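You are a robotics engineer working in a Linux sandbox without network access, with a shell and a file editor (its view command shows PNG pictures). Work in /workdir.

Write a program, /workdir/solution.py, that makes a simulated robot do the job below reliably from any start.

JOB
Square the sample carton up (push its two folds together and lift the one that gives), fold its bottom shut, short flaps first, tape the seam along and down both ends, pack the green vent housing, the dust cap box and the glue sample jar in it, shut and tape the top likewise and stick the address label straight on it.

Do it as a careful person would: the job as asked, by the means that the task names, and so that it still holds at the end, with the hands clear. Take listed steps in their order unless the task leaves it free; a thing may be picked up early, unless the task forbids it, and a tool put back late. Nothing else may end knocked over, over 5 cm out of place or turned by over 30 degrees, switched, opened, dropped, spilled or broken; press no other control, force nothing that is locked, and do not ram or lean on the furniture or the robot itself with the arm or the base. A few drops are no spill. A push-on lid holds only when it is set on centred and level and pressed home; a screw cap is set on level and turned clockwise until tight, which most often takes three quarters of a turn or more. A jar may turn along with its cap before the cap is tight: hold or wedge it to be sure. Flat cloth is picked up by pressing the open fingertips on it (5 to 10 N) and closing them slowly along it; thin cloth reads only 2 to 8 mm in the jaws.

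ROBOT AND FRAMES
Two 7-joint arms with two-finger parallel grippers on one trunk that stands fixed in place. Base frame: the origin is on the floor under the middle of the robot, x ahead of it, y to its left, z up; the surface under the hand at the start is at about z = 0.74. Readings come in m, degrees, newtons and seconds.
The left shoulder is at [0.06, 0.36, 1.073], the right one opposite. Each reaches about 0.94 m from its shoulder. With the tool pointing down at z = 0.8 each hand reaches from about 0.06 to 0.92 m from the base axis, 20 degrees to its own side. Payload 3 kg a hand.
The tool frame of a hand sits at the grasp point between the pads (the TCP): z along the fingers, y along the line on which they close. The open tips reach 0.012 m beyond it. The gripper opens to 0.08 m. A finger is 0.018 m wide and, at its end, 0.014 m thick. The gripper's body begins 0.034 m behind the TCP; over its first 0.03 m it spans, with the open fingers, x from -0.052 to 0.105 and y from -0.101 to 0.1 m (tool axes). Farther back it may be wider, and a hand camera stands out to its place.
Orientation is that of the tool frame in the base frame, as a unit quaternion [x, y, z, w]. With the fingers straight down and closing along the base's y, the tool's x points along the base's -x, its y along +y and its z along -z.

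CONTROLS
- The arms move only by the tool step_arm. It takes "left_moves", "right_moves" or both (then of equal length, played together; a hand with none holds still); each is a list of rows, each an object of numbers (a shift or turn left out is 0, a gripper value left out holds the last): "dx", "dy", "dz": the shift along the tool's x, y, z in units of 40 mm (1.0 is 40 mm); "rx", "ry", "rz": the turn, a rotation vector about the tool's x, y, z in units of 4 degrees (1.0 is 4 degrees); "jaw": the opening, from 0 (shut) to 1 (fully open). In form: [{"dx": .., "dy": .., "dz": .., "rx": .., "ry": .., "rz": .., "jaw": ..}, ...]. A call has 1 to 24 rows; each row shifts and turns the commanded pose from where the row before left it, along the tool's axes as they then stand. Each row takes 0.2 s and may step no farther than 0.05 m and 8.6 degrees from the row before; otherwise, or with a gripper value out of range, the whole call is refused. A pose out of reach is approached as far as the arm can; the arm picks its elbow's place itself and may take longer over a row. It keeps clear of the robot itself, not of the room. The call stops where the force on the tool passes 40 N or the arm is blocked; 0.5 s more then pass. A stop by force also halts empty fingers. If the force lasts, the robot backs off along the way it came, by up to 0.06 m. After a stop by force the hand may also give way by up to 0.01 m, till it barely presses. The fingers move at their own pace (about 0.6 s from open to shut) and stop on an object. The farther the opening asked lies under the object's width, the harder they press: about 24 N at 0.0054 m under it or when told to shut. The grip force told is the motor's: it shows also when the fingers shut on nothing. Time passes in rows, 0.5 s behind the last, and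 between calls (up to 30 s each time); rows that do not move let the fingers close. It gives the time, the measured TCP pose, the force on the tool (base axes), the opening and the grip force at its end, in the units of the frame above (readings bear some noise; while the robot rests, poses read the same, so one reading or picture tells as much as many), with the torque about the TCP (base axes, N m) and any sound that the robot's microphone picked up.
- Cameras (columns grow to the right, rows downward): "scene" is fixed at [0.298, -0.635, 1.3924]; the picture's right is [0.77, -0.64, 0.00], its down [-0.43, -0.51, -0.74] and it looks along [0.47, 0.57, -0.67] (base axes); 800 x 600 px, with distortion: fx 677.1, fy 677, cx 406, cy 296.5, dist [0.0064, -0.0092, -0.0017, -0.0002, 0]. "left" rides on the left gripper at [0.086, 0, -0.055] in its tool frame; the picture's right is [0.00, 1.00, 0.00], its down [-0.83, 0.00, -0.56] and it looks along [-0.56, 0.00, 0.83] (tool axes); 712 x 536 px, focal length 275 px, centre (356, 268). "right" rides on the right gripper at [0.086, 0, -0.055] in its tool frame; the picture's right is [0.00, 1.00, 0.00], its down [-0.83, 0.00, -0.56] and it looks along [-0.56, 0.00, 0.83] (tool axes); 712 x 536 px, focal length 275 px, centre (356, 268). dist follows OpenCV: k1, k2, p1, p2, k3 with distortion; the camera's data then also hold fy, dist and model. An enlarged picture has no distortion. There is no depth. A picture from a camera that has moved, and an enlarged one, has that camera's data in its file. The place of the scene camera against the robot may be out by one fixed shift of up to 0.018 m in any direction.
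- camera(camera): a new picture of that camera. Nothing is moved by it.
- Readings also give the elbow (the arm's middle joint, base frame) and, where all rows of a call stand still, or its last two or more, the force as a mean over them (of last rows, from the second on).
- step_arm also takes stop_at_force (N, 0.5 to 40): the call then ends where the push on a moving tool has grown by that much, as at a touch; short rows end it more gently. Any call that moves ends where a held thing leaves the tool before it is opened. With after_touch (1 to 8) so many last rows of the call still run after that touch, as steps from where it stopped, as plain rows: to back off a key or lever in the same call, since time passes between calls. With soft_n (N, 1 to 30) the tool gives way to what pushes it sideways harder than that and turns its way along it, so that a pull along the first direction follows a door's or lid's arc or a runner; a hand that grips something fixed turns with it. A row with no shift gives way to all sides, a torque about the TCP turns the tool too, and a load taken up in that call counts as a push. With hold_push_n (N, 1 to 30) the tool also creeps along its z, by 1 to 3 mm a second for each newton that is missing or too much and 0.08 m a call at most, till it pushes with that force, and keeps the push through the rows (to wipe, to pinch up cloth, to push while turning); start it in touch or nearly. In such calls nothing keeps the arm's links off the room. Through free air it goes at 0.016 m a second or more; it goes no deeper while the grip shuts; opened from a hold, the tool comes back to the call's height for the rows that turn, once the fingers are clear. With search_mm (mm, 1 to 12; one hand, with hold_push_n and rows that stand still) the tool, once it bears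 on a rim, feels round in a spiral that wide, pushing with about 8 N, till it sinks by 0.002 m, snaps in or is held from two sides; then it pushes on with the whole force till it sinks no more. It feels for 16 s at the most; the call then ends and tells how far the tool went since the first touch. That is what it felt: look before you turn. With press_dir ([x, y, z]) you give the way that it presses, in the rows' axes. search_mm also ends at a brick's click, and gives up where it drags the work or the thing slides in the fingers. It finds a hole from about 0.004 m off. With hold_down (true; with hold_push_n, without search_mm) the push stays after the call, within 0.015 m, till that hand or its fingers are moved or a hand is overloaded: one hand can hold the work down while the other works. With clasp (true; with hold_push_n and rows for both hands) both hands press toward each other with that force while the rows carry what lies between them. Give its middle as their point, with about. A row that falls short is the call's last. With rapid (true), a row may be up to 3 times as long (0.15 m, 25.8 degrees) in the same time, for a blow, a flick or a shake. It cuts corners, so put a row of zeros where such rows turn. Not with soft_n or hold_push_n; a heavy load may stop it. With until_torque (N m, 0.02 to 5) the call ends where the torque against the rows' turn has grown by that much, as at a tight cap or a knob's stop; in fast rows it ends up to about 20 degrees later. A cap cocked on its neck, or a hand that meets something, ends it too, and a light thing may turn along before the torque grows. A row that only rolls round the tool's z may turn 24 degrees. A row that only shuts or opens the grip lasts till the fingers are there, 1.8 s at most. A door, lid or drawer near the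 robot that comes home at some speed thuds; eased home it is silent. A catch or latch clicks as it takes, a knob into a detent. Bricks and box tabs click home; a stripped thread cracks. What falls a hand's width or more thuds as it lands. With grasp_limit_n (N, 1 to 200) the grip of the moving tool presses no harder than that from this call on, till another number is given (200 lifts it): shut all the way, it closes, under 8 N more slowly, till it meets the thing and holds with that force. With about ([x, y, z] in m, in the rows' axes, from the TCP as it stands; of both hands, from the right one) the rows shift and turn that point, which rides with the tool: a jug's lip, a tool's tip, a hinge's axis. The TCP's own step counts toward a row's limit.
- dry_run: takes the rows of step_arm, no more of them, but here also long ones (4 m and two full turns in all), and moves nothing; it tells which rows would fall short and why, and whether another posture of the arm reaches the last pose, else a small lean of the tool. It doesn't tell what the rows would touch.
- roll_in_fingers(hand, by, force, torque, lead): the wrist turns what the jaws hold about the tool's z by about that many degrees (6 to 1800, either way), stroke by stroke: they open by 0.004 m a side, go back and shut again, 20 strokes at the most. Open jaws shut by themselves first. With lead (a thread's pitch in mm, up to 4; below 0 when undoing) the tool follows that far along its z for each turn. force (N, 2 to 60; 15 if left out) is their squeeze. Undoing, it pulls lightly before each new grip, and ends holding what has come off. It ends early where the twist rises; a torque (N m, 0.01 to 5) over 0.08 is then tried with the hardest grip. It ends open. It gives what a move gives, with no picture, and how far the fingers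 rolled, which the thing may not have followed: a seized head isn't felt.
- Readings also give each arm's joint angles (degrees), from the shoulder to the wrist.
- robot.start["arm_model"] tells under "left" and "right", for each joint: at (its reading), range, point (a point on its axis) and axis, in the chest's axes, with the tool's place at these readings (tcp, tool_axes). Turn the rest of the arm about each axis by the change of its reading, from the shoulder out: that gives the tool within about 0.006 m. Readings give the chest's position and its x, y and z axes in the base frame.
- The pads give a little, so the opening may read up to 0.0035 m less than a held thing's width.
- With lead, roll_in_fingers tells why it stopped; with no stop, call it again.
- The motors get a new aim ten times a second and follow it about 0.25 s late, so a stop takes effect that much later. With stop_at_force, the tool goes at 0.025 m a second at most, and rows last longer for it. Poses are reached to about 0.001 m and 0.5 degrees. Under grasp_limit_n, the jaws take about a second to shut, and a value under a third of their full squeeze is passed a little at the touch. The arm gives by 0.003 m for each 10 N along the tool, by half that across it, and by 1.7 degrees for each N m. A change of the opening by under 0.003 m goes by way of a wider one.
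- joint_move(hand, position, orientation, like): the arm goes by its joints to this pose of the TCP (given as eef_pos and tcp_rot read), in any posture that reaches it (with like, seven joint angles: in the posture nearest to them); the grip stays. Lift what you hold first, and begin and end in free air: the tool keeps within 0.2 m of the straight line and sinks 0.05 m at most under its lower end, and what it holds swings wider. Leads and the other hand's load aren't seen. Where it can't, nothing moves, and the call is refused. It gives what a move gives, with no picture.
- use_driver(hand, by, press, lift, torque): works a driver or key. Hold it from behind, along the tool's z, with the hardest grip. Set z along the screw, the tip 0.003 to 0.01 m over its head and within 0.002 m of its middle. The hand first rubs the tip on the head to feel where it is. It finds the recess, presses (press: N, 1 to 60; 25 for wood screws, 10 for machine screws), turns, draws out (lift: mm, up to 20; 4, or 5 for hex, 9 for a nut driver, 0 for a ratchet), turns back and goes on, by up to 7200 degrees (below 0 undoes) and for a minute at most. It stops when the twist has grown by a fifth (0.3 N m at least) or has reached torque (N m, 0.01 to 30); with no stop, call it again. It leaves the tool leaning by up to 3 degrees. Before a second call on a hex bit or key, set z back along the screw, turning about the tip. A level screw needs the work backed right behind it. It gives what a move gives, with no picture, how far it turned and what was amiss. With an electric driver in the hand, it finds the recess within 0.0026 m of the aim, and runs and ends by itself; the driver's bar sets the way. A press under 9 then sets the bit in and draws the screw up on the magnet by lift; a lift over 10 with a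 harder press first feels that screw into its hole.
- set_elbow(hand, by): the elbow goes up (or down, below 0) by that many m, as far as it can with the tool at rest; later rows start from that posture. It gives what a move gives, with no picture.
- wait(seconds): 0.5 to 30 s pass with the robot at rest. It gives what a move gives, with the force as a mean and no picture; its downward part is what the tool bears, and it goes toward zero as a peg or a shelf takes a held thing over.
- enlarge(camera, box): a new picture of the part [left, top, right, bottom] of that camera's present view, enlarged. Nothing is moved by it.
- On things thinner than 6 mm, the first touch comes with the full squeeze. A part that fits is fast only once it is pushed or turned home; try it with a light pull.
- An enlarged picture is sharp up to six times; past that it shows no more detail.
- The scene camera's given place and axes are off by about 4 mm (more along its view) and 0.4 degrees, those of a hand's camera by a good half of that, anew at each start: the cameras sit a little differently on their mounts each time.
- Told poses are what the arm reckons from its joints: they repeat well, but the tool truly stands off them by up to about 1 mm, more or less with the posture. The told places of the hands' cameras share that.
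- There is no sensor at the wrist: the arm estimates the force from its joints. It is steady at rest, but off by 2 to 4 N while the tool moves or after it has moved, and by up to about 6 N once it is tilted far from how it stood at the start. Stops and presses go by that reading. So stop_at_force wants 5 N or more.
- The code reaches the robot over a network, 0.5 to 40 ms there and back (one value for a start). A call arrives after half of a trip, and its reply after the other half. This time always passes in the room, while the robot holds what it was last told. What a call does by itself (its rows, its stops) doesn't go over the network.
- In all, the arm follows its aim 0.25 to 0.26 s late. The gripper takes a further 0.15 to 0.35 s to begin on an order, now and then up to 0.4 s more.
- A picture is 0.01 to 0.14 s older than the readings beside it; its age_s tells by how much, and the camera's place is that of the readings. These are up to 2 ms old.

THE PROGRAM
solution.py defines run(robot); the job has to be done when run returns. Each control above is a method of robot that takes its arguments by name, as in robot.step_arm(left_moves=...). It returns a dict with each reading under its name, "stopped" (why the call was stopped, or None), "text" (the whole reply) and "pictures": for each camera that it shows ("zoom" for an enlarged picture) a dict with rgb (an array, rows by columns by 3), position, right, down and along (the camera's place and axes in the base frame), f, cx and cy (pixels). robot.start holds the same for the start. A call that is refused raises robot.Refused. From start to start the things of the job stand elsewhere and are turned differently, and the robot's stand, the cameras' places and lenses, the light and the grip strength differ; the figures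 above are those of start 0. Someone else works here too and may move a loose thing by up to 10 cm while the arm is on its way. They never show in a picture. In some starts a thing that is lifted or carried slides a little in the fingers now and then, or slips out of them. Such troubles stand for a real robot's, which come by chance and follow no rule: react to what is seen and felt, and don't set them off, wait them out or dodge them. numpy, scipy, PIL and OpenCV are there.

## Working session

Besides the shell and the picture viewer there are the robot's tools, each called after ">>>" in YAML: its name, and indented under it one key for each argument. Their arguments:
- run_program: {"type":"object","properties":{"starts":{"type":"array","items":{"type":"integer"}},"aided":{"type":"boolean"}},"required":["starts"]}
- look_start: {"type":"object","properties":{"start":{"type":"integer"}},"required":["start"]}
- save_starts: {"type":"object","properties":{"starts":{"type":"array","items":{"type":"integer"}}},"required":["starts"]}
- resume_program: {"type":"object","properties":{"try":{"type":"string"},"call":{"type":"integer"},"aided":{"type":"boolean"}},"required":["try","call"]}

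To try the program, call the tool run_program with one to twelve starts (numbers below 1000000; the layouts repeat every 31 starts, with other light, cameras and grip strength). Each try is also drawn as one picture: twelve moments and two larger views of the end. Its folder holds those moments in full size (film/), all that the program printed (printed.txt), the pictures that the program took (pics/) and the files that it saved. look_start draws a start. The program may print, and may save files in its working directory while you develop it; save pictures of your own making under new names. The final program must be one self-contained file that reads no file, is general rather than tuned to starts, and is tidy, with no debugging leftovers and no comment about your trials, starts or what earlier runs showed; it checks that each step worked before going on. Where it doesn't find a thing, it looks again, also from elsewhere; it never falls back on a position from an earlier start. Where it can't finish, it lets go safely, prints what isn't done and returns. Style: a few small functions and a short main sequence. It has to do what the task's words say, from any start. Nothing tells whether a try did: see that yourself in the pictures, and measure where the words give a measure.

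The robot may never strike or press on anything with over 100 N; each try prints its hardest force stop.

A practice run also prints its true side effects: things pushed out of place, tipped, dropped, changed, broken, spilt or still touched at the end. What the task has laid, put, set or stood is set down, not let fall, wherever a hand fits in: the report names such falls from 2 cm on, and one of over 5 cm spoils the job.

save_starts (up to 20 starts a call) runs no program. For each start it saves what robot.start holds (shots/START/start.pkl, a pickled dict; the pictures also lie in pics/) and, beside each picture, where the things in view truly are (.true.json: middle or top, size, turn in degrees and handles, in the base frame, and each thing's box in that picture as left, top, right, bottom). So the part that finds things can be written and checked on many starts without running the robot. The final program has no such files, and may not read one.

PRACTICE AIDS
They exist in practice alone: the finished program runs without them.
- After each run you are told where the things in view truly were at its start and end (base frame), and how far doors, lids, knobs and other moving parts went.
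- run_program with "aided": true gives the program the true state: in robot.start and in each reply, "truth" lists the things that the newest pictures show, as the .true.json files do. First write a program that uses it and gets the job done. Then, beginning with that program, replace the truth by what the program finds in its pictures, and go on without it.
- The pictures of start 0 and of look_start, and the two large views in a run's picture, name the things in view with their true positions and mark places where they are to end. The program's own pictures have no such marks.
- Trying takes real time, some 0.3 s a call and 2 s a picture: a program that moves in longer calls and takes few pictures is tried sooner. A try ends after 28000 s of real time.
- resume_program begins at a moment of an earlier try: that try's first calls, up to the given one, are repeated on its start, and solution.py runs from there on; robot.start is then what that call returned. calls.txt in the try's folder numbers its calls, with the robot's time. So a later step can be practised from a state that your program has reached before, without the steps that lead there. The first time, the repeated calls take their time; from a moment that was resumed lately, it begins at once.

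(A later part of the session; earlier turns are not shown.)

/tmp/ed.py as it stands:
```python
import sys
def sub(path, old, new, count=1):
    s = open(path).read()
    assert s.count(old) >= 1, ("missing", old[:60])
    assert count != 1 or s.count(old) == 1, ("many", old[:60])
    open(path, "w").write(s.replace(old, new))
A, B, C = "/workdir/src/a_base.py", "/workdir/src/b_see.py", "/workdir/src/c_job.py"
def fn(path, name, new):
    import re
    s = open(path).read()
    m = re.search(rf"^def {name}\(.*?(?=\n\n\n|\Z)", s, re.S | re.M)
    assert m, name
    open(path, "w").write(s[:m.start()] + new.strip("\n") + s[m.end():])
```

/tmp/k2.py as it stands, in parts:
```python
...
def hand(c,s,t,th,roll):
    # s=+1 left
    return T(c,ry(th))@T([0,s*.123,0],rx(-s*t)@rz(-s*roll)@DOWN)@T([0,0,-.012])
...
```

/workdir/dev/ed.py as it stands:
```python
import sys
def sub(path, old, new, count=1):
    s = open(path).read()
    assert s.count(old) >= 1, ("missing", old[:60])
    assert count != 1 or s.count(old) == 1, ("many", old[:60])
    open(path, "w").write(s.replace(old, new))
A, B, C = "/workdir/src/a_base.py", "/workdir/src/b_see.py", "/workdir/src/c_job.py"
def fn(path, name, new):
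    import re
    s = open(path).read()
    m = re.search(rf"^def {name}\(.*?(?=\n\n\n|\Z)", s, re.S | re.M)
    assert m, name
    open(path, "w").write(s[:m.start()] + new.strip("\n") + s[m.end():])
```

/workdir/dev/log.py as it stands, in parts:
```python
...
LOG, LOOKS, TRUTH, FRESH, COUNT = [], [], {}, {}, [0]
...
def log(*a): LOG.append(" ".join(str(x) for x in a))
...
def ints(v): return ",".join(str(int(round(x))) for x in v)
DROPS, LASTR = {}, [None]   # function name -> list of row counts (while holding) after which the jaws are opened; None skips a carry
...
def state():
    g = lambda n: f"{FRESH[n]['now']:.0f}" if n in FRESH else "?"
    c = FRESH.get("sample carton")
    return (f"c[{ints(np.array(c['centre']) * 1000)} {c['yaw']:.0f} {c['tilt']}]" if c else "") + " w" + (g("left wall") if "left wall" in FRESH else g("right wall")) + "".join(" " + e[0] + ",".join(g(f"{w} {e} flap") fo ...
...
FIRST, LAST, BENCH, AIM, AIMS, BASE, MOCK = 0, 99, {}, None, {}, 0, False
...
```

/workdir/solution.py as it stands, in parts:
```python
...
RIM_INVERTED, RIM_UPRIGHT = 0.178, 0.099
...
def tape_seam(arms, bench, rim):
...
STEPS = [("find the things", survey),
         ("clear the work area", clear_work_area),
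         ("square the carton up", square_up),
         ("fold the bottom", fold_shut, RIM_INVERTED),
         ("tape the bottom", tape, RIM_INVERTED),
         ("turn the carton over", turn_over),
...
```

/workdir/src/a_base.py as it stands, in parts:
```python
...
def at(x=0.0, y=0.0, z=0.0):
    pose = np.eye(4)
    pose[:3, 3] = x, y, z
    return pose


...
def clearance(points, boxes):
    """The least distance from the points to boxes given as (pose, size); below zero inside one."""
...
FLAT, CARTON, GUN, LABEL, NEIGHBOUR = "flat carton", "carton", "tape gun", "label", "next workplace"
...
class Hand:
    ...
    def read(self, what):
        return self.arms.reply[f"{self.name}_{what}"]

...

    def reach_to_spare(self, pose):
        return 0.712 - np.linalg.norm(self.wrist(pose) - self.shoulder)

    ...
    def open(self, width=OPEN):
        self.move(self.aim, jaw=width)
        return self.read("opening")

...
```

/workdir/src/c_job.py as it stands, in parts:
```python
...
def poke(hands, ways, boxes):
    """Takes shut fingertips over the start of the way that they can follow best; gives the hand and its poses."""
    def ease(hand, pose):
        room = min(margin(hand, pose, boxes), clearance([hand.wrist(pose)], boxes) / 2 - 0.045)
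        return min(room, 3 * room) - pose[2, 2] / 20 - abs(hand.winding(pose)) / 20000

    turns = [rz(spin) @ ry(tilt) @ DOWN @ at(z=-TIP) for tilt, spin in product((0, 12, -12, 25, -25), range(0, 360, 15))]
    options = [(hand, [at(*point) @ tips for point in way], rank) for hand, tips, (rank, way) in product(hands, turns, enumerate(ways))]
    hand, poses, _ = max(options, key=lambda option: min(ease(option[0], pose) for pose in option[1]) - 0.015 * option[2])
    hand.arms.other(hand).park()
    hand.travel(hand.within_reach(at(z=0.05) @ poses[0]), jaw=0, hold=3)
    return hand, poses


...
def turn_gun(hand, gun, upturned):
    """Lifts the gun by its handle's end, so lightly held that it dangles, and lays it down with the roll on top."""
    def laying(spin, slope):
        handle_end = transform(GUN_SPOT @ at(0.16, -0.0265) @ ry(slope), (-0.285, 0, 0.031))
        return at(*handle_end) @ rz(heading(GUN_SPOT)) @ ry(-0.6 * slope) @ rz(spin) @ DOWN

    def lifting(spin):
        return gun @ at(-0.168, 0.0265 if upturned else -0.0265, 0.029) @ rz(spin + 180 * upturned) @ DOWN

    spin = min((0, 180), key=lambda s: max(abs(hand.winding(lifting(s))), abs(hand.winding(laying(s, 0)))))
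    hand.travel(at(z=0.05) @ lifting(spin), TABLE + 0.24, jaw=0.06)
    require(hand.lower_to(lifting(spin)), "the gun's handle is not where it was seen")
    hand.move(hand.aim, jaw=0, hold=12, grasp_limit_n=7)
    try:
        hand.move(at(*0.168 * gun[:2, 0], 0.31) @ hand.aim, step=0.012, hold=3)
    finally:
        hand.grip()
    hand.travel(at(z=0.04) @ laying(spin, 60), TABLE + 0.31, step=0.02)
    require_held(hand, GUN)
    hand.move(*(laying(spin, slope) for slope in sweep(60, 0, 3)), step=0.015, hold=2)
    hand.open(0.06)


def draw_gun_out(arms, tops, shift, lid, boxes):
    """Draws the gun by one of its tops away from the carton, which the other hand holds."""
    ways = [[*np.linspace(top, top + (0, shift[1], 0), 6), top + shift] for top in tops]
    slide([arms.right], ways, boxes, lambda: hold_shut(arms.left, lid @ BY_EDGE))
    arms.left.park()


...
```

```bash
cd /workdir && ls runs | tail -10; cat fl; for s in 206 207 211 213; do echo == $s; grep -n "out of reach" runs/084*_$s/log.txt | grep -v "rise<" | head -2 | cut -c1-700; done
```

```text
083_start199
083_start205
084_start206
084_start207
084_start208
084_start209
084_start210
084_start211
084_start212
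084_start213
#!/usr/bin/env python3
# fl RUNDIR a b: compact log: sightings grouped, only notable moves
import sys,re,glob
D=glob.glob('/workdir/runs/'+sys.argv[1]+'*')[0]; a,b=int(sys.argv[2]),int(sys.argv[3]); n=0; see=[]; keep=sys.argv[4] if len(sys.argv)>4 else 'XXX'
def flush():
    global see
    if see: best=max(see); print(f'  {n} see',best[1],best[2],'|',' '.join(s[0] for s in see))
    see=[]
for l in open(D+'/log.txt'):
    l=l.rstrip()
    m=re.match(r'   see (.*?) (\d\.\d\d) at (.*)',l)
    if not m: flush()
    if l.startswith('#'): n=int(l.split()[0][1:])
    if not a<=n<=b: continue
    if m: see.append((m[2],m[1],m[3]))
    elif not l.startswith('#'): print(re.sub(r' \{.*|; the commanded.*','',l)[:130])
    elif re.search(keep,l.split()[2]): print(re.sub(r' q\(.*|<\w+','',l))
== 206
== 207
== 211
== 213grep: runs/084*_206/log.txt: No such file or directory
grep: runs/084*_207/log.txt: No such file or directory
grep: runs/084*_211/log.txt: No such file or directory
grep: runs/084*_213/log.txt: No such file or directory
```

```bash
cd /workdir && for s in 206:390:396 207:199:205 211:203:209 213:138:144; do IFS=: read n a b <<< $s; echo == $n; D=runs/084_start$n Q='s/zzz//' ./lg $a $b | cut -c1-420; done
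```

```text
== 206
#391 873s travel R[809,-467,1009] e0,1,0 F0,-1,1 q(-4,50,1,53,-20,84,-70) | c[616,-235,871 -21 90] w88 b89,90,53,53 t?,1,1,?
   FALLEN tape gun True on its side at 922,-553,740,-166 true 945,-547,817,-166 tilt 90
#393 875s travel L[521,519,1060] e1,-1,0 F1,0,0 q(-13,-10,-6,131,-2,58,-63) | c[616,-235,871 -21 90] w88 b89,90,53,53 t?,1,1,?
#394 880s travel R[895,-593,896] e0,1,0 F1,0,0 o0.0 q(-14,63,-4,53,5,39,-3) | c[616,-235,871 -21 90] w88 b?,90,?,? t?,1,?,?
   ! 395 topple right hand out of reach, approached as far as the arm can: row 7 (row 7: the arm is stretched; short by 0.005 m and 0.0 degrees)
#395 882s topple R[911,-598,870] e0,0,0 F2,0,1 o0.0 q(-15,79,-4,28,5,49,-2) | c[616,-235,871 -21 90] w88 b?,?,?,? t?,1,?,?
   TROUBLE a pose is out of reach
#396 882s open L[521,520,1060] e0,0,0 F2,1,-1 q(-13,-10,-6,131,-2,58,-63) | c[616,-235,871 -21 90] w88 b?,?,?,? t?,1,?,?
== 207
#200 429s travel R[773,-202,1010] e1,0,1 F1,1,-1 q(20,49,-6,53,-11,90,-53) | c[623,-224,871 -17 90] w88 b89,89,53,53 t?,1,1,1
   FALLEN tape gun True None at 905,-226,740,-147 true 931,-198,769,-147 tilt 0
#202 431s travel L[520,521,1061] e0,1,1 F0,1,0 q(-12,-10,-7,131,-2,58,-63) | c[623,-224,871 -17 90] w88 b89,89,53,53 t?,1,1,1
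#203 436s travel R[880,-220,858] e-1,0,0 F1,-1,-1 o0.0 q(15,64,-3,52,-24,52,-108) | c[622,-225,871 -17 90] w88 b?,89,53,66 t?,1,1,1
   ! 204 slide right hand out of reach, approached as far as the arm can: row 13 (row 13: the arm is stretched; short by 0.005 m and 0.0 degrees) the right forearm leant on something, up to 32 N
#204 439s slide R[898,-216,840] e0,0,0 F0,0,0 o0.0 q(14,82,-3,24,-20,62,-113) | c[632,-221,878 -18 90] w89 b?,90,71,90 t?,1,-3,5
   TROUBLE a pose is out of reach
   ! 205 open the right forearm leant on something, up to 31 N
#205 440s open L[520,521,1060] e0,-1,-1 F0,1,2 q(-12,-10,-7,131,-2,58,-63) | c[631,-222,877 -18 90] w89 b?,90,70,90 t?,1,-2,4
   ! 206 rise the right forearm leant on something, up to 29 N
== 211
#203 436s travel R[757,-158,1008] e0,0,-1 F0,1,0 q(20,48,1,54,-16,91,-48) | c[616,-233,871 -18 90] w88 b89,89,53,53 t?,2,?,1
   FALLEN tape gun True on its side at 870,-183,740,1 true 900,-119,769,-128 tilt 0
#205 439s travel L[520,520,1060] e0,0,0 F4,1,-1 q(-13,-10,-7,131,-1,59,-64) | c[616,-233,871 -18 90] w88 b89,89,53,53 t?,2,?,1
#206 443s travel R[857,-184,910] e0,-1,0 F0,0,1 o0.0 q(7,58,13,54,-22,60,-128) | c[616,-233,871 -18 90] w88 b?,89,53,53 t?,2,1,1
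#207 448s slide R[867,-180,854] e-1,1,0 F-2,-1,0 o0.0 q(9,68,12,44,-22,61,-128) | c[616,-233,871 -18 90] w88 b?,89,53,53 t?,2,?,1
   ! 208 travel left hand out of reach, approached as far as the arm can: row 14 (row 14: the arm would meet the other arm; short by 0.031 m and 4.0 degrees)
#208 451s travel L[618,-50,1024] e0,0,0 F2,-1,0 q(14,26,20,95,23,55,-87) | c[616,-233,871 -18 90] w88 b89,89,53,53 t?,2,?,1
   TROUBLE a pose is out of reach
#209 452s open L[619,-49,1024] e1,1,0 F2,-1,0 q(14,26,20,95,23,55,-87) | c[616,-233,871 -18 90] w88 b89,89,53,53 t?,2,?,1
== 213
#138 329s travel R[921,-426,858] e0,1,-1 F1,0,-1 o0.0 q(-1,66,-6,53,-1,36,14) | c[617,-237,871 -18 90] w88 b?,90,53,53 t?,0,-0,2
   ! 139 slide stopped in row 19 (right hand): the force on the tool changed by as much as was asked; the commanded pose now lies on the row's line, as far along as the tool got
#139 334s slide R[921,-428,813] e0,0,0 F1,-1,-1 o0.0 q(-1,72,-5,48,-1,35,13) | c[617,-237,871 -18 90] w88 b?,90,53,53 t?,0,-0,2
#140 337s travel L[627,-87,1024] e1,0,1 F-2,-2,-2 q(17,31,20,88,23,56,-87) | c[617,-237,871 -18 90] w88 b90,90,53,53 t0,?,?,2
#141 338s hold_down L[626,-86,983] e0,1,0 F-4,-2,-2 q(16,33,20,91,24,52,-89) | c[617,-237,871 -18 90] w88 b90,90,53,53 t0,?,?,2
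#142 341s hold_down L[626,-87,939] e0,0,13 F-5,-2,23 q(16,37,20,92,24,48,-91) | c[618,-234,871 -18 90] w88 b90,90,53,90 t0,?,?,4
   ! 143 slide right hand out of reach, approached as far as the arm can: row 21 (row 21: the arm is stretched; short by 0.007 m and 0.0 degrees)
#143 346s slide R[920,-537,813] e0,0,0 F0,3,5 o0.0 q(-11,84,-3,27,1,44,4) | c[618,-234,871 -18 90] w88 b90,90,53,90 t0,?,?,4
   TROUBLE a pose is out of reach
#144 346s open L[626,-87,939] e0,0,13 F-3,-1,23 q(16,37,20,92,24,48,-91) | c[618,-234,871 -18 90] w88 b90,90,53,90 t0,?,?,4
```

```bash
cd /workdir && for s in 210:371:375 212:357:361 212:402:406 208:230:233 210:97:100 210:536:539 212:153:156; do IFS=: read n a b <<< $s; echo == $n; D=runs/084_start$n Q='s/zzz//' ./lg $a $b | sed 's/ | c\[.*//; s/; the commanded.*//' | cut -c1-260; done
```

```text
== 210
#371 805s turn_gun R[774,-658,769] e0,0,0 F1,-1,-1 o22.2 q(-17,66,-10,59,11,56,8)
   ! 373 turn_gun stopped in row 6 (right hand): the held thing left the tool
#373 812s turn_gun R[641,-566,1066] e0,0,0 F-1,0,0 o11.5 q(-4,12,-16,104,4,64,12)
#374 814s grip R[642,-568,1064] e0,-1,-1 F2,-2,-1 o0.0 q(-4,13,-16,104,4,64,12)
   TROUBLE stopped in row 6 (right hand): the held thing left the tool
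#375 814s open L[519,520,1060] e0,-1,0 F0,-1,0 q(-13,-10,-6,131,-1,59,-63)
== 212
#357 747s turn_gun R[734,-692,770] e0,0,1 F2,0,1 o21.8 q(-17,61,-13,69,15,51,21)
   ! 359 turn_gun stopped in row 6 (right hand): the held thing left the tool
#359 755s turn_gun R[641,-566,1060] e0,0,0 F-2,1,-1 o14.8 q(-1,13,-20,104,5,63,31)
#360 756s grip R[642,-566,1059] e0,0,-1 F-1,2,-1 o0.0 q(-1,13,-20,104,5,63,31)
   TROUBLE stopped in row 6 (right hand): the held thing left the tool
#361 757s open L[524,520,1060] e0,0,0 F0,0,0 q(-14,-9,-5,130,-1,59,-64)
== 212
#402 843s turn_gun R[791,-521,769] e0,0,0 F0,2,0 o21.8 q(-11,60,-2,70,2,50,-43)
   ! 404 turn_gun stopped in row 8 (right hand): the held thing left the tool
#404 850s turn_gun R[646,-605,1081] e0,0,0 F1,2,1 o14.1 q(-17,15,-6,98,2,68,-54)
   ! 405 grip heard: thud, thud
#405 851s grip R[645,-605,1080] e-1,0,0 F0,3,1 o0.0 q(-17,15,-6,98,2,67,-54)
   TROUBLE stopped in row 8 (right hand): the held thing left the tool
#406 853s open L[520,519,1061] e-1,0,0 F0,0,0 q(-13,-10,-6,131,-1,58,-63)
== 208
#230 498s hold_down L[628,-82,983] e1,1,0 F-1,0,-3 q(17,33,20,90,24,52,-89)
#231 500s hold_down L[628,-84,938] e0,-1,12 F-5,1,19 q(17,37,20,92,24,48,-91)
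   ! 232 slide stopped in row 10 (right hand): the force on the tool passed its limit at 40 N (the readings are from after the stop)
#232 503s slide R[755,-635,812] e0,0,0 F0,0,1 o0.5 q(-22,55,1,73,-1,53,-51)
   TROUBLE stopped in row 10 (right hand): the force on the tool passed its limit at 40 N (the readings are from after the stop)
#233 504s open L[628,-84,942] e1,-1,16 F-2,-1,5 q(17,37,20,91,23,48,-91)
== 210
#97 227s straighten_gun R[719,-378,991] e0,0,0 F-1,0,-2 o31.8 q(-20,31,2,103,82,81,47)
#98 229s withdraw R[715,-376,1144] e-2,1,0 F0,0,-8 o21.8 q(-21,18,3,102,80,84,59)
   ! 99 put_gun_back stopped in row 5 (right hand): the force on the tool passed its limit at 45 N (the readings are from after the stop)
#99 231s put_gun_back R[724,-378,1034] e0,0,0 F1,1,-1 o21.8 q(-21,28,3,103,82,82,49)
   TROUBLE stopped in row 5 (right hand): the force on the tool passed its limit at 45 N (the readings are from after the stop)
#100 231s open L[582,-142,942] e-1,-3,16 F-1,-1,7 q(35,30,9,104,-45,23,61)
== 210
#536 1152s hold_down L[628,-72,985] e0,0,2 F0,-1,1 q(16,32,19,92,24,52,-90)
#537 1155s hold_down L[628,-72,938] e0,0,12 F-5,0,22 q(16,36,19,93,25,48,-92)
   ! 538 slide stopped in row 12 (right hand): the force on the tool passed its limit at 40 N (the readings are from after the stop)
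#538 1158s slide R[643,-351,813] e0,0,0 F0,-2,-1 o0.0 q(-10,29,10,123,48,23,-106)
   TROUBLE stopped in row 12 (right hand): the force on the tool passed its limit at 40 N (the readings are from after the stop)
#539 1158s open L[629,-72,938] e1,-1,12 F1,-2,3 q(16,36,19,93,24,48,-92)
== 212
#153 331s hold_down L[628,-86,938] e0,-1,12 F-3,1,21 q(17,37,19,90,24,49,-92)
   ! 155 slide stopped in row 5 (right hand): the force on the tool passed its limit at 40 N (the readings are from after the stop)
#155 338s slide R[630,-575,810] e0,0,0 F1,0,1 o0.0 q(-14,33,-7,114,6,33,-55)
   TROUBLE stopped in row 5 (right hand): the force on the tool passed its limit at 40 N (the readings are from after the stop)
#156 338s open L[630,-86,943] e2,-1,17 F1,0,8 q(17,37,19,90,24,50,-92)
```

```bash
cd /workdir && grep -n "^def \|^class \|^[A-Z_, ]* = " src/b_see.py | cut -c1-150; sed -n '/^def find_fallen/,/^def find_inside/p' src/b_see.py
```

```text
3:OWN_FINGERS = [[(x, side * y, z) for x, (y, z) in product((-0.014, 0.014), ((0.035, 0.016), (0.054, 0.016), (0.035, -0.04), (0.074, -0.04)))]
5:PAD_BORDER = np.vstack([lattice((0.0088, 0.0489, -0.003), (0.0088, 0.0489, 0.008), 0.001),
7:WOOD = np.array([150, 116, 78])
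10:def ramp(values, none, full):
14:def colours(rgb):
27:def edge_field(rgb):
34:class View:
64:def best_fit(score, spans, finest):
76:def calibrate(hand):
90:def wire(*corners):
96:def rectangle(length, width, z, x=0.0, y=0.0):
104:def circle(radius, z):
108:def polygon(z, *corners):
114:def block(colour, length, width, height):
118:def raised_handle(pitch):
123:LOOKS_LIKE = {
133:LIE, UPTURNED, ON_SIDE, ON_END = "lie", "upturned", "on its side", "on its end"
134:FALLEN = {
145:GRASPED_HIGHER = {(BOX, ON_SIDE): 0.012, (JAR, ON_SIDE): -0.006}
148:def placed(points, candidates):
155:def locate(views, name, lie, spots, tolerance=0.005):
181:def mirrored(points, *axes):
187:def flat_edges():
193:def carton_edges(rim, flap):
205:def fit_edges(views, edges, guess, spans):
222:SURE, LIKELY, POSSIBLE = 0.85, 0.72, 0.45
225:def surest(sightings):
229:def lies(name):
233:def is_round(bench, name):
237:def spots_for(bench, name):
244:def sight(view, bench, name, lie=None):
250:def look_at(hand, target, towards, distance, slant=20):
255:def find(bench, name, hand):
271:def find_fallen(bench, name, hand):
290:def survey(arms, bench):
307:def find_carton(arms, bench, rim, *flaps):
326:def find_lid(arms, bench, rim):
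330:def find_inside(bench, name, hand):
342:def is_inside(pose):
346:def short_flap_angle(hand, crease):
355:def tape_cover(views, lid):
366:def check_tape(arms, lid):
375:def label_on_feeder(hand, label):
380:def check_label(hand, label):
def find_fallen(bench, name, hand):
    """Looks for a thing whichever way it lies, first over the table and then round it; tells whether it is seen."""
    def sighting(views, tolerance):
        return surest((*locate(views, name, lie, spots_for(bench, name), tolerance), lie) for lie in lies(name))

    hand.park()
    views = [look_at(hand, at(0.74, 0.33 * hand.side - 0.17 + y, TABLE), -30, 0.35, 15) for y in (-0.08, 0.08)]
    score, pose, _, view = surest((*sighting([view], 0.005), view) for view in views)
    views = [view]
    for towards in (-110, -70):
        if score > 0.2:
            views.append(look_at(hand, pose, towards, 0.35, 0))
            score, pose, _ = sighting(views[-1:], 0.005)
    if score < (POSSIBLE if name == GUN else LIKELY):
        return False
    _, bench[name], bench[name, LIE] = sighting(views, 0.004 if name == GUN else 0.002)
    return True


def survey(arms, bench):
    """Finds where the wooden top ends and where the things of the job lie."""
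    arms.travel(lambda side: viewpoint((0.72, 0.23 * side - 0.13, TABLE), 0, 0.4), (), jaw=OPEN)
    for hand in arms.hands:
        calibrate(hand)
    left, right = (hand.look() for hand in arms.hands)
    top = np.array([lattice((0.56, y, TABLE), (0.86, y, TABLE)) for y in sweep(0.1, 0.6, 0.003)])
    bench[NEIGHBOUR] = at(*top[np.cumsum(left.sample(left.colours["brown"], top).mean(1) - 0.3).argmax()].mean(0))
    for name in (LABEL, *GOODS, FLAT, GUN):
        hand, view = (arms.right, right) if name in (FLAT, GUN) else (arms.left, left)
        score, bench[name] = sight(view, bench, name)
        if score < SURE:
            bench[name] = at(0.75, {FLAT: -0.22, GUN: -0.6}.get(name, 0.08), TABLE)
            arms.other(hand).park()
            find(bench, name, hand)


def find_carton(arms, bench, rim, *flaps):
    """Looks at the standing carton from both sides; it is sought near its last place first."""
    def sighting(spans):
        return surest(fit_edges(views, carton_edges(rim, flap), last, spans) for flap in flaps)

    last = bench[CARTON]
    for towards in (65, 80, 50):
        arms.travel(lambda side: viewpoint(transform(last, (0, 0, rim)), -towards * side, 0.38, 36), (), jaw=OPEN)
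        views = [hand.look() for hand in arms.hands]
        score, pose = sighting((0.04, 0.04, 12))
        stayed = score > POSSIBLE and near(last, pose, 0.012, 4)
        if not stayed:
            score, pose = sighting((0.13, 0.13, 36))
        if stayed or score > 0.6:
            bench[CARTON] = pose
            return pose
    raise Failed("the carton is not to be seen standing as it should")


def find_lid(arms, bench, rim):
    return find_carton(arms, bench, rim, AJAR, SHUT) @ at(z=rim + LID)


def find_inside(bench, name, hand):
```

```bash
cd /workdir && D=runs/084_start211 Q='s/zzz//' ./lg 160 208 | sed 's/ | c\[.*//; s/; the commanded.*//; s/ q(.*//' | cut -c1-160 | grep -v "rise\|open " | tail -32; ls runs/084_start211/pics | grep png | awk -F_ '$1>=195 && $1<=206'; sed -n 1,30p dev/vis.py | cut -c1-200
```

```text
#172 378s hold_down L[581,-135,938] e-1,-1,11 F2,3,20 o78.7
#173 381s travel R[720,-638,932] e-1,0,1 F-2,0,1
   see tape gun 0.85 at 789,-599,11 err 0,2,1
#175 382s travel R[720,-638,820] e1,0,-1 F0,0,0
   see tape gun 0.78 at 792,-600,10 err 3,0,0
#177 384s take_gun R[718,-637,806] e-1,1,0 F-1,-1,2 o54.9
#178 386s lower_to R[718,-638,771] e-1,0,0 F-1,1,0 o54.9
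#179 388s grip R[718,-638,771] e-1,0,0 F-3,0,7 o21.9
#180 389s take_gun R[717,-638,820] e-2,0,-1 F-1,0,-4 o21.9
#181 394s straighten_gun R[719,-372,1073] e-1,1,-1 F-1,-1,-5 o21.9
#182 398s straighten_gun R[732,-306,1074] e1,-1,0 F-2,-4,-5 o21.9
#184 401s straighten_gun R[820,-217,1059] e0,0,0 F-1,-2,-1 o0.0
   TROUBLE the tape gun is not in the fingers
#189 409s travel L[518,520,1061] e-1,0,1 F1,-1,0
   JOINT_MOVE 190 left -16,-10,-4,131,-1,58,-64
#191 416s travel R[520,-559,1060] e0,1,0 F0,1,1 o20.0
#192 419s travel L[587,-42,1198] e-2,0,1 F2,1,1
   see carton 0.65 off 0,0,-0.0
   see carton 0.60 off 0,1,-0.2
#195 424s travel L[521,520,1060] e1,0,0 F1,1,0
#196 426s travel R[520,-560,1058] e0,0,-2 F-1,1,0
#197 428s travel R[733,-585,1015] e1,0,-1 F-1,-1,-2
#199 430s travel R[731,-425,1016] e0,0,0 F-1,-1,-1
#201 434s travel R[819,-185,1011] e0,1,2 F0,1,1
#203 436s travel R[757,-158,1008] e0,0,-1 F0,1,0
   FALLEN tape gun True on its side at 870,-183,740,1 true 900,-119,769,-128 tilt 0
#205 439s travel L[520,520,1060] e0,0,0 F4,1,-1
#206 443s travel R[857,-184,910] e0,-1,0 F0,0,1 o0.0
#207 448s slide R[867,-180,854] e-1,1,0 F-2,-1,0 o0.0
   ! 208 travel left hand out of reach, approached as far as the arm can: row 14 (row 14: the arm would meet the other arm; short by 0.031 m and 4.0 degrees)
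#208 451s travel L[618,-50,1024] e0,0,0 F2,-1,0
   TROUBLE a pose is out of reach
201_left.png
202_right.png
# offline harness: exec this; gives looks(), view(look), Fake
import sys, json, glob, pickle, re, time
sys.path.insert(0, '/workdir/dev')
from pics import looks
for f in ('src/a_base.py', 'src/b_see.py', 'src/c_job.py', 'dev/log.py'): exec(open('/workdir/' + f).read())
def picture(path):
    p = {k: (np.array(v) if isinstance(v, list) else v) for k, v in json.load(open(path[:-4] + '.json')).items()}
    p['rgb'] = cv2.imread(path)[:, :, ::-1].copy(); return p
MOUNT = np.array([[0, 1, 0], [-.8269, 0, -.5623], [-.5623, 0, .8269]]); MOUNT /= np.linalg.norm(MOUNT, axis=1)[:, None]
class Fake:
    def __init__(s): s.camera, s.gain = CAMERA, 1.0
    def set(s, p):
        s.p = p; T = np.eye(4); T[:3, :3] = np.array([p[k] for k in ('right', 'down', 'along')]).T @ MOUNT
        T[:3, 3] = p['position'] - T[:3, :3] @ (.0852, 0, -.0547); s.T = T; return s
    def pose(s): return s.T
    def look(s): return View(s.p, s)
HANDS = {}
def view(l):
    D = l['file'].split('/pics')[0]; key = (D.split('start')[-1], l['cam'])
    if key not in HANDS:
        first = next(k for E in sorted(glob.glob(f'/workdir/runs/*_start{key[0]}')) if glob.glob(E + '/looks.pkl') for k in looks(E) if k['cam'] == l['cam'] and re.search('survey|calibrate', k['tag'])
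        HANDS[key] = Fake().set(picture(first['file'])); calibrate(HANDS[key])
    return HANDS[key].set(picture(l['file'])).look()
def all_looks(rx_, runs='0[4-9]*'):
    return [l for D in sorted(glob.glob(f'/workdir/runs/{runs}')) if glob.glob(D + '/looks.pkl') for l in looks(D) if l['cam'] != 'scene' and re.search(rx_, l['tag'] + ' ' + l['cam'])]
def tag(l): return l['file'].split('runs/')[1].replace('/pics', '').replace('_start', 's')[:-4]
def sheet(tiles, cols, path='/workdir/v/m.jpg'):
    tiles = [np.uint8(np.clip(t, 0, 255)) for t in tiles]; tiles += [tiles[0] * 0] * (-len(tiles) % cols)
    cv2.imwrite(path, np.vstack([np.hstack(tiles[i:i + cols]) for i in range(0, len(tiles), cols)])[:, :, ::-1], [1, 90])
def ortho(v, pose, x0, x1, y0, y1, res, image=None):
```

```bash
cd /workdir && sed -n 1,270p src/b_see.py
```

```text
# Seeing

OWN_FINGERS = [[(x, side * y, z) for x, (y, z) in product((-0.014, 0.014), ((0.035, 0.016), (0.054, 0.016), (0.035, -0.04), (0.074, -0.04)))]
               for side in (-1, 1)]
PAD_BORDER = np.vstack([lattice((0.0088, 0.0489, -0.003), (0.0088, 0.0489, 0.008), 0.001),
                        lattice((-0.007, 0.0489, -0.0044), (0.007, 0.0489, -0.0044), 0.001)])
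WOOD = np.array([150, 116, 78])


def ramp(values, none, full):
    return np.clip((values - none) / (full - none), 0, 1)


def colours(rgb):
    """How much each pixel is of each colour, from 0 to 1."""
    r, g, b = np.log((rgb + 4) / float(WOOD[1])).transpose(2, 0, 1)
    white = ramp(r - b, 0.45, 0.25) * ramp(g, -0.25, 0.05) * ramp(r - g, -0.1, -0.05)
    magenta = ramp(r - g, 0.35, 0.65) * ramp(b - g, 0.03, 0.18)
    return {"green": ramp(abs(r - g + 0.2), 0.32, 0.16) * ramp(2 * g - r - b, 0.08, 0.18),
            "white": white, "magenta": magenta,
            "red": ramp(r - g, 0.6, 0.85) * ramp(abs(b - g + 0.15), 0.4, 0.28),
            "black": ramp(g, -0.45, -0.8) * ramp(abs(r - b), 0.55, 0.35),
            "brown": ramp(r - b, 0.3, 0.45), "amber": ramp(r - b, 0.7, 0.78) * ramp(r - g, 0.5, 0.4),
            "orange": ramp(r - g, 0.3, 0.38) * ramp(b - g, -0.1, -0.25)}


def edge_field(rgb):
    """The colour gradient with its angle doubled, so that its sign drops out, and its length levelled off at 1."""
    smooth = cv2.GaussianBlur(np.log(rgb + 12), (0, 0), 0.9)
    du, dv = (cv2.Sobel(smooth, -1, *order) / 8 for order in ((1, 0), (0, 1)))
    return np.dstack([(du * du - dv * dv).sum(2), (2 * du * dv).sum(2)]) / ((du * du + dv * dv).sum(2, keepdims=True) + 0.0025)


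class View:
    """A picture of a hand's camera, taken with open fingers."""

    def __init__(self, picture, hand):
        self.axes = np.array([picture[axis] for axis in ("right", "down", "along")])
        self.origin = transform(hand.pose(), hand.camera)
        self.focus, self.centre = picture["f"], np.array([picture["cx"], picture["cy"]]) - 0.5
        self.rgb = cv2.GaussianBlur(np.float32(picture["rgb"] * hand.gain), (0, 0), 0.7)
        self.free = np.zeros(self.rgb.shape[:2], np.float32)
        self.free[:-60] = 1
        for finger in OWN_FINGERS:
            cv2.fillConvexPoly(self.free, cv2.convexHull(np.int32(self.pixels(transform(hand.pose(), finger)))), 0)
        self.colours = {name: ndimage.grey_closing(share, 7) * self.free for name, share in colours(self.rgb).items()}
        self.edges = edge_field(self.rgb) * self.free[..., None]

    def pixels(self, points):
        seen = (points - self.origin) @ self.axes.T
        return np.float32(self.focus * seen[..., :2] / np.maximum(seen[..., 2:], 0.005) + self.centre)

    def sample(self, image, points):
        """The image's values at a two-dimensional array of points."""
        return cv2.remap(image, self.pixels(points), None, cv2.INTER_LINEAR)

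    def edge_along(self, points, onward, blur):
        """How clearly (up to 1) an edge runs from each of the points toward its onward point."""
        u, v = np.moveaxis(self.pixels(onward) - self.pixels(points), 2, 0)
        seen = self.sample(cv2.GaussianBlur(self.edges, (0, 0), blur), points)
        return (seen[..., 0] * (v * v - u * u) - seen[..., 1] * 2 * u * v) / (u * u + v * v + 0.1)


def best_fit(score, spans, finest):
    """The parameters within their spans that score best, and their score; score takes one row for each candidate."""
    best, steps, reach = np.zeros(len(spans)), np.divide(spans, 6), 6
    while True:
        candidates = best + steps * np.array(list(product(range(-reach, reach + 1), repeat=len(spans))))
        scores = score(candidates)
        best = candidates[scores.argmax()]
        if steps[0] <= finest:
            return best, scores.max()
        steps, reach = steps / 2, 3


def calibrate(hand):
    """Finds the camera's true place from the pads' borders, and its colour cast from the wooden top."""
    view = hand.look()
    pads, fingers = (np.vstack([(PAD_BORDER + (0, shift, 0)) * (1, side, 1) for side in (-1, 1)]) for shift in (-0.0007, 0.0007))

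    def contrast(shifts):
        light, dark = (view.sample(view.rgb.min(2), transform(hand.pose(), points - shifts[:, None])) for points in (fingers, pads))
        return np.tanh((light - dark) / 100).mean(1)

    hand.camera = hand.camera + best_fit(contrast, (0.009, 0.009, 0.009), 0.0002)[0]
    table = view.sample(view.rgb * view.free[..., None], lattice((0.55, -0.9, TABLE), (0.95, 0.3, TABLE))[None])[0]
    hand.gain = WOOD / np.median(table[table[:, 0] > 1.4 * table[:, 2] + 1], axis=0)


def wire(*corners):
    """Points along a chain of corners, each paired with a point a little farther along."""
    lines = [np.linspace(a, b, 3 + int(np.linalg.norm(np.subtract(b, a)) / 0.016)) for a, b in zip(corners, corners[1:])]
    return np.vstack([np.stack([line[1:-1], line[2:]], axis=1) for line in lines])


def rectangle(length, width, z, x=0.0, y=0.0):
    """Points on its outline and their outward normals."""
    along = np.linspace(-0.42, 0.42, 7)
    marks = [((t, side / 2), (0, side)) for t, side in product(along, (-1, 1))]
    marks += [((side / 2, t), (side, 0)) for t, side in product(along[1:-1], (-1, 1))]
    return np.array([[(x + u * length, y + v * width, z), (*normal, 0)] for (u, v), normal in marks])


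def circle(radius, z):
    return np.array([[(radius * cos(a), radius * sin(a), z), (cos(a), sin(a), 0)] for a in range(0, 360, 15)])


def polygon(z, *corners):
    sides = wire(*((x, y, z) for x, y in (*corners, corners[0])))
    outward = np.cross(sides[:, 1] - sides[:, 0], (0, 0, 1))
    return np.stack([sides[:, 0], outward / np.linalg.norm(outward, axis=1, keepdims=True)], axis=1)


def block(colour, length, width, height):
    return range(0, 180, 12), [(colour, rectangle(length, width, height), rectangle(length, width, 0.001))]


def raised_handle(pitch):
    return rectangle(0.128, 0.034, 0.0375, -0.125) @ ry(pitch)[:3, :3].T + [(0, 0, 0.054), (0, 0, 0)]


# For each thing: the headings to try, and its coloured parts, each with the outlines of its top and perhaps its foot
LOOKS_LIKE = {
    HOUSING: (range(0, 180, 12), [("green", rectangle(0.095, 0.044, 0.028), rectangle(0.11, 0.054, 0.002))]),
    BOX: (range(0, 360, 12), [("magenta", rectangle(0.089, 0.0098, 0.036, y=0.0196)),
                              ("white", rectangle(0.089, 0.039, 0.036, y=-0.005), rectangle(0.089, 0.049, 0.001))]),
    JAR: ([0], [("black", circle(0.0225, 0.044), circle(0.0228, 0.034))]),
    GUN: (range(0, 360, 6), [("red", circle(0.036, 0.054)),
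                              ("red", rectangle(0.128, 0.022, 0.044, -0.125, -0.0265), rectangle(0.128, 0.022, 0.014, -0.125, -0.0265))]),
    LABEL: (range(-72, 73, 12), [("white", rectangle(0.115, 0.077, FEEDER_HEIGHT))])}

# The other ways in which a thing may lie after a fall
LIE, UPTURNED, ON_SIDE, ON_END = "lie", "upturned", "on its side", "on its end"
FALLEN = {
    (HOUSING, UPTURNED): block("green", 0.11, 0.054, 0.03), (HOUSING, ON_SIDE): block("green", 0.103, 0.031, 0.05),
    (BOX, UPTURNED): block("white", 0.089, 0.049, 0.036), (BOX, ON_SIDE): block("white", 0.089, 0.035, 0.05),
    (BOX, ON_END): block("white", 0.049, 0.035, 0.09),
    (JAR, UPTURNED): ([0], [("amber", circle(0.0215, 0.045), circle(0.0215, 0.012))]),
    (JAR, ON_SIDE): (range(0, 360, 15), [(colour, *(rectangle(length, 0.044, z, x) for z in (0.035, 0.023, 0.044)))
                                         for colour, length, x in (("amber", 0.034, -0.005), ("black", 0.011, 0.017))]),
    (GUN, UPTURNED): (range(0, 360, 6), [("white", polygon(0.057, (-0.073, -0.014), (0.027, -0.014), (0.108, 0.06), (-0.072, 0.04))),
                                         ("red", rectangle(0.116, 0.022, 0.044, -0.131, 0.0265), rectangle(0.116, 0.022, 0.014, -0.131, 0.0265))]),
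    (GUN, ON_SIDE): (range(0, 360, 6), [("orange", rectangle(0.108, 0.048, 0.06), rectangle(0.108, 0.048, 0.1)),
                                        ("red", raised_handle(-21), raised_handle(52))])}
GRASPED_HIGHER = {(BOX, ON_SIDE): 0.012, (JAR, ON_SIDE): -0.006}


def placed(points, candidates):
    """The points of a thing for each candidate (x, y, heading) of its place."""
    x, y, angle = candidates.T[:, :, None]
    u, v, z = points.T
    return np.stack([x + u * cos(angle) - v * sin(angle), y + u * sin(angle) + v * cos(angle), z + 0 * x], axis=2)


def locate(views, name, lie, spots, tolerance=0.005):
    """How well (0 to 1) the thing's outlines fit at the spot where they fit best, and its pose there."""
    headings, parts = FALLEN[name, lie] if lie else LOOKS_LIKE[name]
    level = spots[0, 2]

    def fit(candidates, band):
        def stands_out(view, colour, outline):
            inner, outer = (view.sample(view.colours[colour], placed(outline[:, 0] + way * outline[:, 1] + (0, 0, level), candidates))
                            for way in (-band, band))
            return inner * (1 - outer)

        return np.mean([np.max([stands_out(view, colour, outline) for outline in outlines], 0).mean(1)
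                        for view, (colour, *outlines) in product(views, parts)], 0)

    colour, outline = parts[0][:2]
    coloured = cv2.dilate(views[-1].colours[colour], np.ones((131 if colour == "magenta" else 7,) * 2))
    spots = spots[views[-1].sample(coloured, spots[None] + (0, 0, outline[0, 0, 2]))[0] > 0.5]
    if not len(spots):
        return 0, at()
    candidates = [spots * (1, 1, 0) + (0, 0, angle) for angle in headings]
    start = np.vstack(candidates)[np.argmax([fit(some, 0.006) for some in candidates])]
    shift, _ = best_fit(lambda shifts: sum(fit(start + shifts, band) for band in (0.001, 0.0025, 0.004)), (0.012, 0.012, 12), 0.0003)
    x, y, angle = start + shift
    return fit(np.array([(x, y, angle)]), tolerance)[0], at(x, y, level + GRASPED_HIGHER.get((name, lie), 0)) @ rz(angle)


def mirrored(points, *axes):
    for axis in axes:
        points = np.vstack([points, points * (1 - 2 * np.eye(3)[axis])])
    return points


def flat_edges():
    outline = wire((0, 0.12, 0.008), (0.128, 0.12, 0.008), (0.131, -0.28, 0.008), (0, -0.28, 0.008))
    creases = wire((0.047, 0.12, 0.009), (0.047, -0.042, 0.009)), wire((0.051, -0.28, 0.009), (0.051, -0.042, 0.009), (0, -0.042, 0.009))
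    return mirrored(np.vstack([outline, *creases, *[wire((0.05, -0.042, 0.008), (0.13, -0.042, 0.008))] * 5]), 0)


def carton_edges(rim, flap):
    """The standing carton with its long flaps bent inward by an angle; at SHUT it is taped."""
    x, y, crease = HALF_WIDTH + 0.002, HALF_LENGTH + 0.002, rim + LONG_CREASE
    body = [wire((x, 0, 0), (x, y, 0), (0, y, 0)), wire((x, y, 0), (x, y, crease), (x, 0, crease))]
    if flap == SHUT:
        top = [wire((x, y, crease), (0, y, crease)), wire((TAPE / 2, 0, rim + LID), (TAPE / 2, y, rim + LID))]
    else:
        tip, height = x - FLAP * sin(flap), crease + FLAP * cos(flap)
        top = [wire((x, y, rim), (x, y, rim + FLAP), (0, y, rim + FLAP)), wire((x, y, crease), (tip, y - 0.004, height), (tip, 0, height))]
    return mirrored(np.vstack(body + top), 0, 1)


def fit_edges(views, edges, guess, spans):
    """How well (0 to about 1) a wire frame lies on the pictures' edges where it fits best, and its pose there."""
    def fit(shifts, blur):
        points, onward = (placed(edges[:, i] + (0, 0, TABLE), origin + shifts) for i in (0, 1))
        return np.mean([view.edge_along(points, onward, blur).mean(1) for view in views], 0)

    origin = np.r_[guess[:2, 3], heading(guess)]
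    shifts = lattice(np.negative(spans) / (1, 1, 500), np.divide(spans, (1, 1, 500)), 0.008) * (1, 1, 500)
    scores = np.hstack([fit(some, 3) for some in np.array_split(shifts, 12)])
    options = [(start, *best_fit(lambda more: fit(start + more, 1.2), (0.009, 0.009, 4.5), 0.0004)) for start in shifts[scores.argsort()[-3:]]]
    start, more, score = max(options, key=lambda option: option[2])
    x, y, angle = origin + start + more
    return score / 0.45, at(x, y, TABLE) @ rz(angle)


# Finding the things and checking the work

SURE, LIKELY, POSSIBLE = 0.85, 0.72, 0.45


def surest(sightings):
    return max(sightings, key=lambda sighting: sighting[0])


def lies(name):
    return [None, *(lie for other, lie in FALLEN if other == name)]


def is_round(bench, name):
    return name == JAR and bench.get((JAR, LIE)) != ON_SIDE


def spots_for(bench, name):
    """Where on the table a thing may lie."""
    first, last = (-0.92, -0.18) if name == GUN else (-0.18, bench[NEIGHBOUR][1, 3] + 0.07)
    spots = lattice((0.53, first, TABLE), (0.98, last, TABLE), 0.008)
    return spots[np.linalg.norm(spots - transform(bench[LABEL], (0.026, 0, 0)), axis=1) > 0.07] if name in GOODS else spots


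def sight(view, bench, name, lie=None):
    if name == FLAT:
        return fit_edges([view], flat_edges(), at(0.69, bench[FLAT][1, 3] if FLAT in bench else -0.22), (0.15, 0.2, 56))
    return locate([view], name, lie, spots_for(bench, name))


def look_at(hand, target, towards, distance, slant=20):
    hand.travel(hand.within_reach(viewpoint(target[:3, 3], towards * hand.side, distance, slant)), TABLE + 0.24, jaw=OPEN)
    return hand.look()


def find(bench, name, hand):
    """Looks for a thing from where the hand is and, if need be, from round its last place."""
    last, lie = bench[name], bench.get((name, LIE))
    score, pose = sight(hand.look(), bench, name, lie)
    if score < (POSSIBLE if near(last, pose, 0.012, 180) else SURE):
        for y, towards in ((0, -20), (-0.1, -60), (0.1, 20)):
            target, distance = (pose, 0.28) if score > POSSIBLE and not y else (at(y=y * hand.side) @ last, 0.36)
            score, pose = surest([(score, pose), sight(look_at(hand, target, towards, distance), bench, name, lie)])
            if score > SURE:
                break
        require(score > LIKELY, f"the {name} is not to be seen")
    turned = 0 if is_round(bench, name) else wrap(heading(pose) - heading(last), 180 if name in GOODS else 360)
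    bench[name] = at(*pose[:3, 3]) @ rz(heading(last) + turned)
    return bench[name]
```

```bash
cd /workdir
python3 - <<'E'
exec(open('/workdir/dev/ed.py').read())
sub(B,"(-0.92, -0.18) if name == GUN","(-0.92, -0.08) if name == GUN")
sub(A,'''    def reach_to_spare(self, pose):''','''    def forearm(self, pose):
        """Points along the forearm, were it as low as when the arm is stretched."""
        wrist = self.wrist(pose)
        return np.linspace(wrist, (wrist + self.shoulder) / 2 + (0, 0, 0.1), 5)

    def reach_to_spare(self, pose):''')
sub(C,"clearance([hand.wrist(pose)], boxes) / 2 - 0.045","clearance(hand.forearm(pose), boxes) / 4 - 0.02")
sub(C,"product((0, 12, -12, 25, -25), range(0, 360, 15))","product((-25, -12, 0, 12, 25, 35, 45), range(0, 360, 15))")
sub(C,"top + (0, shift[1], 0), 6)","top + (0, 0.7 * shift[1], 0), 4)")
sub(C,"hold=12, grasp_limit_n=7)","hold=8, grasp_limit_n=10)")
sub(C,"at(*0.168 * gun[:2, 0], 0.31)","at(*(0.13 + 0.06 * gun[0, 0]) * gun[:2, 0], 0.31)")
E
cat dev/x_gun.py; cat dev/log.py | head -90
```

```text
def gun_drops(arms, bench, rim):
    rng = np.random.default_rng(int(bench[GUN][0, 3] * 1e6))
    for k in rng.permutation([rng.integers(10, 24), rng.integers(24, 41), rng.integers(41, 47)]):
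        DROPS.update(straighten_gun=[int(k)]); log("   DROPS", DROPS)
        try: tape_seam(arms, bench, rim)
        except Failed as e:
            log("   RESULT", e)
            if "does not work" in str(e): raise
            _lg0(arms)
    DROPS.clear(); DROPS.update(put_gun_back=[int(rng.integers(9, 30))]); log("   DROPS", DROPS)
    tape(arms, bench, rim)
STEPS[4] = ("tape the bottom", gun_drops, RIM_INVERTED); LAST = 4

# ---- development log
import pickle, sys, traceback
np.set_printoptions(precision=4, suppress=True, linewidth=200)
LOG, LOOKS, TRUTH, FRESH, COUNT = [], [], {}, {}, [0]
NAMES = {HOUSING: "green vent housing", BOX: "dust cap box", JAR: "glue sample jar", GUN: "red tape gun", LABEL: "address label", FLAT: "sample carton"}
def log(*a): LOG.append(" ".join(str(x) for x in a))
def where():
    f = sys._getframe(1); out = []
    while f:
        n = f.f_code.co_name
        if n == "_run" or n == "run": break
        if n not in ("play", "move", "both", "call", "<lambda>", "attempt", "look", "_play", "go", "_go", "_look", "<genexpr>", "f"): out.append(n)
        f = f.f_back
    return "<".join(out[:2])
def ints(v): return ",".join(str(int(round(x))) for x in v)
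DROPS, LASTR = {}, [None]   # function name -> list of row counts (while holding) after which the jaws are opened; None skips a carry
def fault(robot, kw):
    f, names = sys._getframe(1), []
    while f: names.append(f.f_code.co_name); f = f.f_back
    key = next((k for k in DROPS if k in names and DROPS[k]), None); hs = [h for h in ("left", "right") if h + "_moves" in kw]
    if not key or len(hs) > 1 or not LASTR[0] or key == "carry_in" and ("set_aside" in names or "pick_up" in names): return
    h = hs[0]; rows = kw[h + "_moves"]
    if not (LASTR[0][h + "_gripper_force"] > 8 and LASTR[0][h + "_opening"] > .012): return
    k = DROPS[key][0]
    if k >= len(rows): DROPS[key][0] -= len(rows); return
    DROPS[key].pop(0); rows = rows[:k] + [{**r, "jaw": LASTR[0][h + "_opening"] / .08 + .12} for r in (rows[k:] + [{}] * 3)[:3]]
    robot.step_arm(**{h + "_moves": rows[:24]}); COUNT[0] += 1
    return {**robot.step_arm(**{h + "_moves": [{"jaw": 0.0}]}), "stopped": f"injected drop in row {k}"}
class Spy:
    def __init__(s, robot): s._r = robot; s.start = robot.start; s.Refused = robot.Refused; s.take(robot.start)
    def take(s, r):
        FRESH.clear(); FRESH.update({t["name"].replace("sample carton ", ""): t for t in r.get("truth", [])}); TRUTH.update(FRESH)
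    def __getattr__(s, name):
        def call(**kw):
            r = fault(s._r, kw) if name == "step_arm" and DROPS else None
            r = r or getattr(s._r, name)(**kw); COUNT[0] += 1; s.take(r); LASTR[0] = r
            extra = [l[:170] for l in r["text"].split("\n") if l and not (l.startswith(("left_", "right_", "chest", "clock", "stops so far", "hardest press")) or "joints allow" in l)]
            if name == "joint_move": log("   JOINT_MOVE", COUNT[0], kw["hand"], ints(r[kw["hand"] + "_joint angles"]))
            if name in ("camera", "enlarge"):
                for cam, p in r["pictures"].items():
                    if p: LOOKS.append(dict(tag=where(), call=COUNT[0], cam=cam, position=p["position"], truth=dict(FRESH)))
            elif extra: log("   !", COUNT[0], where(), *extra)
            return r
        return call
def state():
    g = lambda n: f"{FRESH[n]['now']:.0f}" if n in FRESH else "?"
    c = FRESH.get("sample carton")
    return (f"c[{ints(np.array(c['centre']) * 1000)} {c['yaw']:.0f} {c['tilt']}]" if c else "") + " w" + (g("left wall") if "left wall" in FRESH else g("right wall")) + "".join(" " + e[0] + ",".join(g(f"{w} {e} flap") for w in ("left", "right", "front", "back")) for e in ("bottom", "top"))
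_play0 = Arms.play
def _play(self, paths, *a, **kw):
    try: return _play0(self, paths, *a, **kw)
    finally:
        AIMS[COUNT[0]] = [h.aim.tolist() for h in self.hands]
        log(f"#{COUNT[0]} {self.reply['clock']:.0f}s {where()}", *(f"{h.name[0].upper()}[{ints(h.pose()[:3, 3] * 1000)}] e{ints(h.lag() * 1000)} F{ints(h.read('force'))} o{h.read('opening') * 1000:.1f} q({ints(h.read('joint angles'))})" for h in paths), "|", state())
Arms.play = _play
_go0 = Roller.go
def _go(s, *st, **k):
    v = _go0(s, *st, **k); LOG[-1] = LOG[-1].split("|")[0] + f"aim {st[-1][0]*1000:.1f},{st[-1][1]*1000:.1f},{ints(st[-1][2:])} felt {(s.felt() * 1000).round(1)} rot {difference(s.hand.aim, s.hand.pose())[1][2]:.2f} len {s.length*1000:.1f} g {s.hand.read('gripper_force'):.0f}"; return v
Roller.go = _go
_settle0 = Hand.settle
def _settle(self):
    _settle0(self); AIMS[COUNT[0]] = [h.aim.tolist() for h in self.arms.hands]
Hand.settle = _settle
def true_pose(name, src=TRUTH):
    if name == FLAT and "left wall" in src and src is TRUTH and not MOCK:
        a, b = (np.array(src[n]["centre"]) for n in ("left wall", "back wall")); return at(a[0], a[1], TABLE) @ rz(bearing(a - b) - 90) @ at(0, -.04)
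    t = src[NAMES[name]]; pose = at(*t["centre"][:2], TABLE) @ rz(t["yaw"] + (90 if name in (FLAT, LABEL) else 0))
    return pose @ at(.036, .008) if name == GUN else pose
FIRST, LAST, BENCH, AIM, AIMS, BASE, MOCK = 0, 99, {}, None, {}, 0, False
CAL = None
def resync(arms):
    for h, c in zip(arms.hands, CAL or ()): h.camera, h.gain = map(np.array, c)
    for h, a in zip(arms.hands, AIM or ()): h.aim = np.array(a)
def choose(arms, bench):
    resync(arms)
    bench.update({k: at(v[0], v[1], TABLE) @ rz(v[2]) for k, v in BENCH.items()})
    if FIRST > 2: bench.setdefault(CARTON, WORK)
def logged(i, name, step):
    def f(arms, bench, *a):
        if i == 0: choose(arms, bench)
        begin(name, arms, bench)
        try: return step(arms, bench, *a)
        except Exception: failed(arms); raise
    return f
def begin(name, arms, bench):
    AIMS[-1] = [(np.array(h.camera).tolist(), np.array(h.gain).tolist()) for h in arms.hands]
    log(f"== {name} (call {COUNT[0]})", {k: (round(float(v[0, 3]), 4), round(float(v[1, 3]), 4), round(float(heading(v)), 1)) for k, v in bench.items() if isinstance(k, str)})
def failed(arms): log("FAILED", [f.name for f in traceback.extract_tb(sys.exc_info()[2])][2:], sys.exc_info()[1])
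if "sight" in globals():
```

```bash
cd /workdir && python3 - <<'E'
exec(open('/workdir/dev/ed.py').read())
sub('/workdir/dev/log.py','''for h in paths), "|", state())''','''for h in paths), "|", state() + "".join(f" g[{ints(np.array(t['centre']) * 1000)} {t['yaw']:.0f} {t['tilt']}]" for n, t in FRESH.items() if n == "red tape gun"))''')
E
cat > dev/x_gun.py <<'E'
def gun_drops(arms, bench, rim):
    rng = np.random.default_rng(int(bench[GUN][0, 3] * 1e6))
    plan = [("straighten_gun", rng.integers(10, 24)), ("straighten_gun", rng.integers(24, 41)), ("put_gun_back", rng.integers(9, 30))]
    for key, k in [plan[i] for i in rng.permutation(3)] + [("straighten_gun", rng.integers(38, 45))]:
        DROPS.clear(); DROPS[key] = [int(k)]; log("   DROPS", DROPS)
        try: tape_seam(arms, bench, rim)
        except Failed as e:
            log("   RESULT", e)
            if "does not work" in str(e): raise
            _lg0(arms)
STEPS[4] = ("tape the bottom", gun_drops, RIM_INVERTED); LAST = 4
E
./mk see dev/x_gun.py && python3 -c "import ast;ast.parse(open('solution.py').read())"
```

```text
(no output)
```

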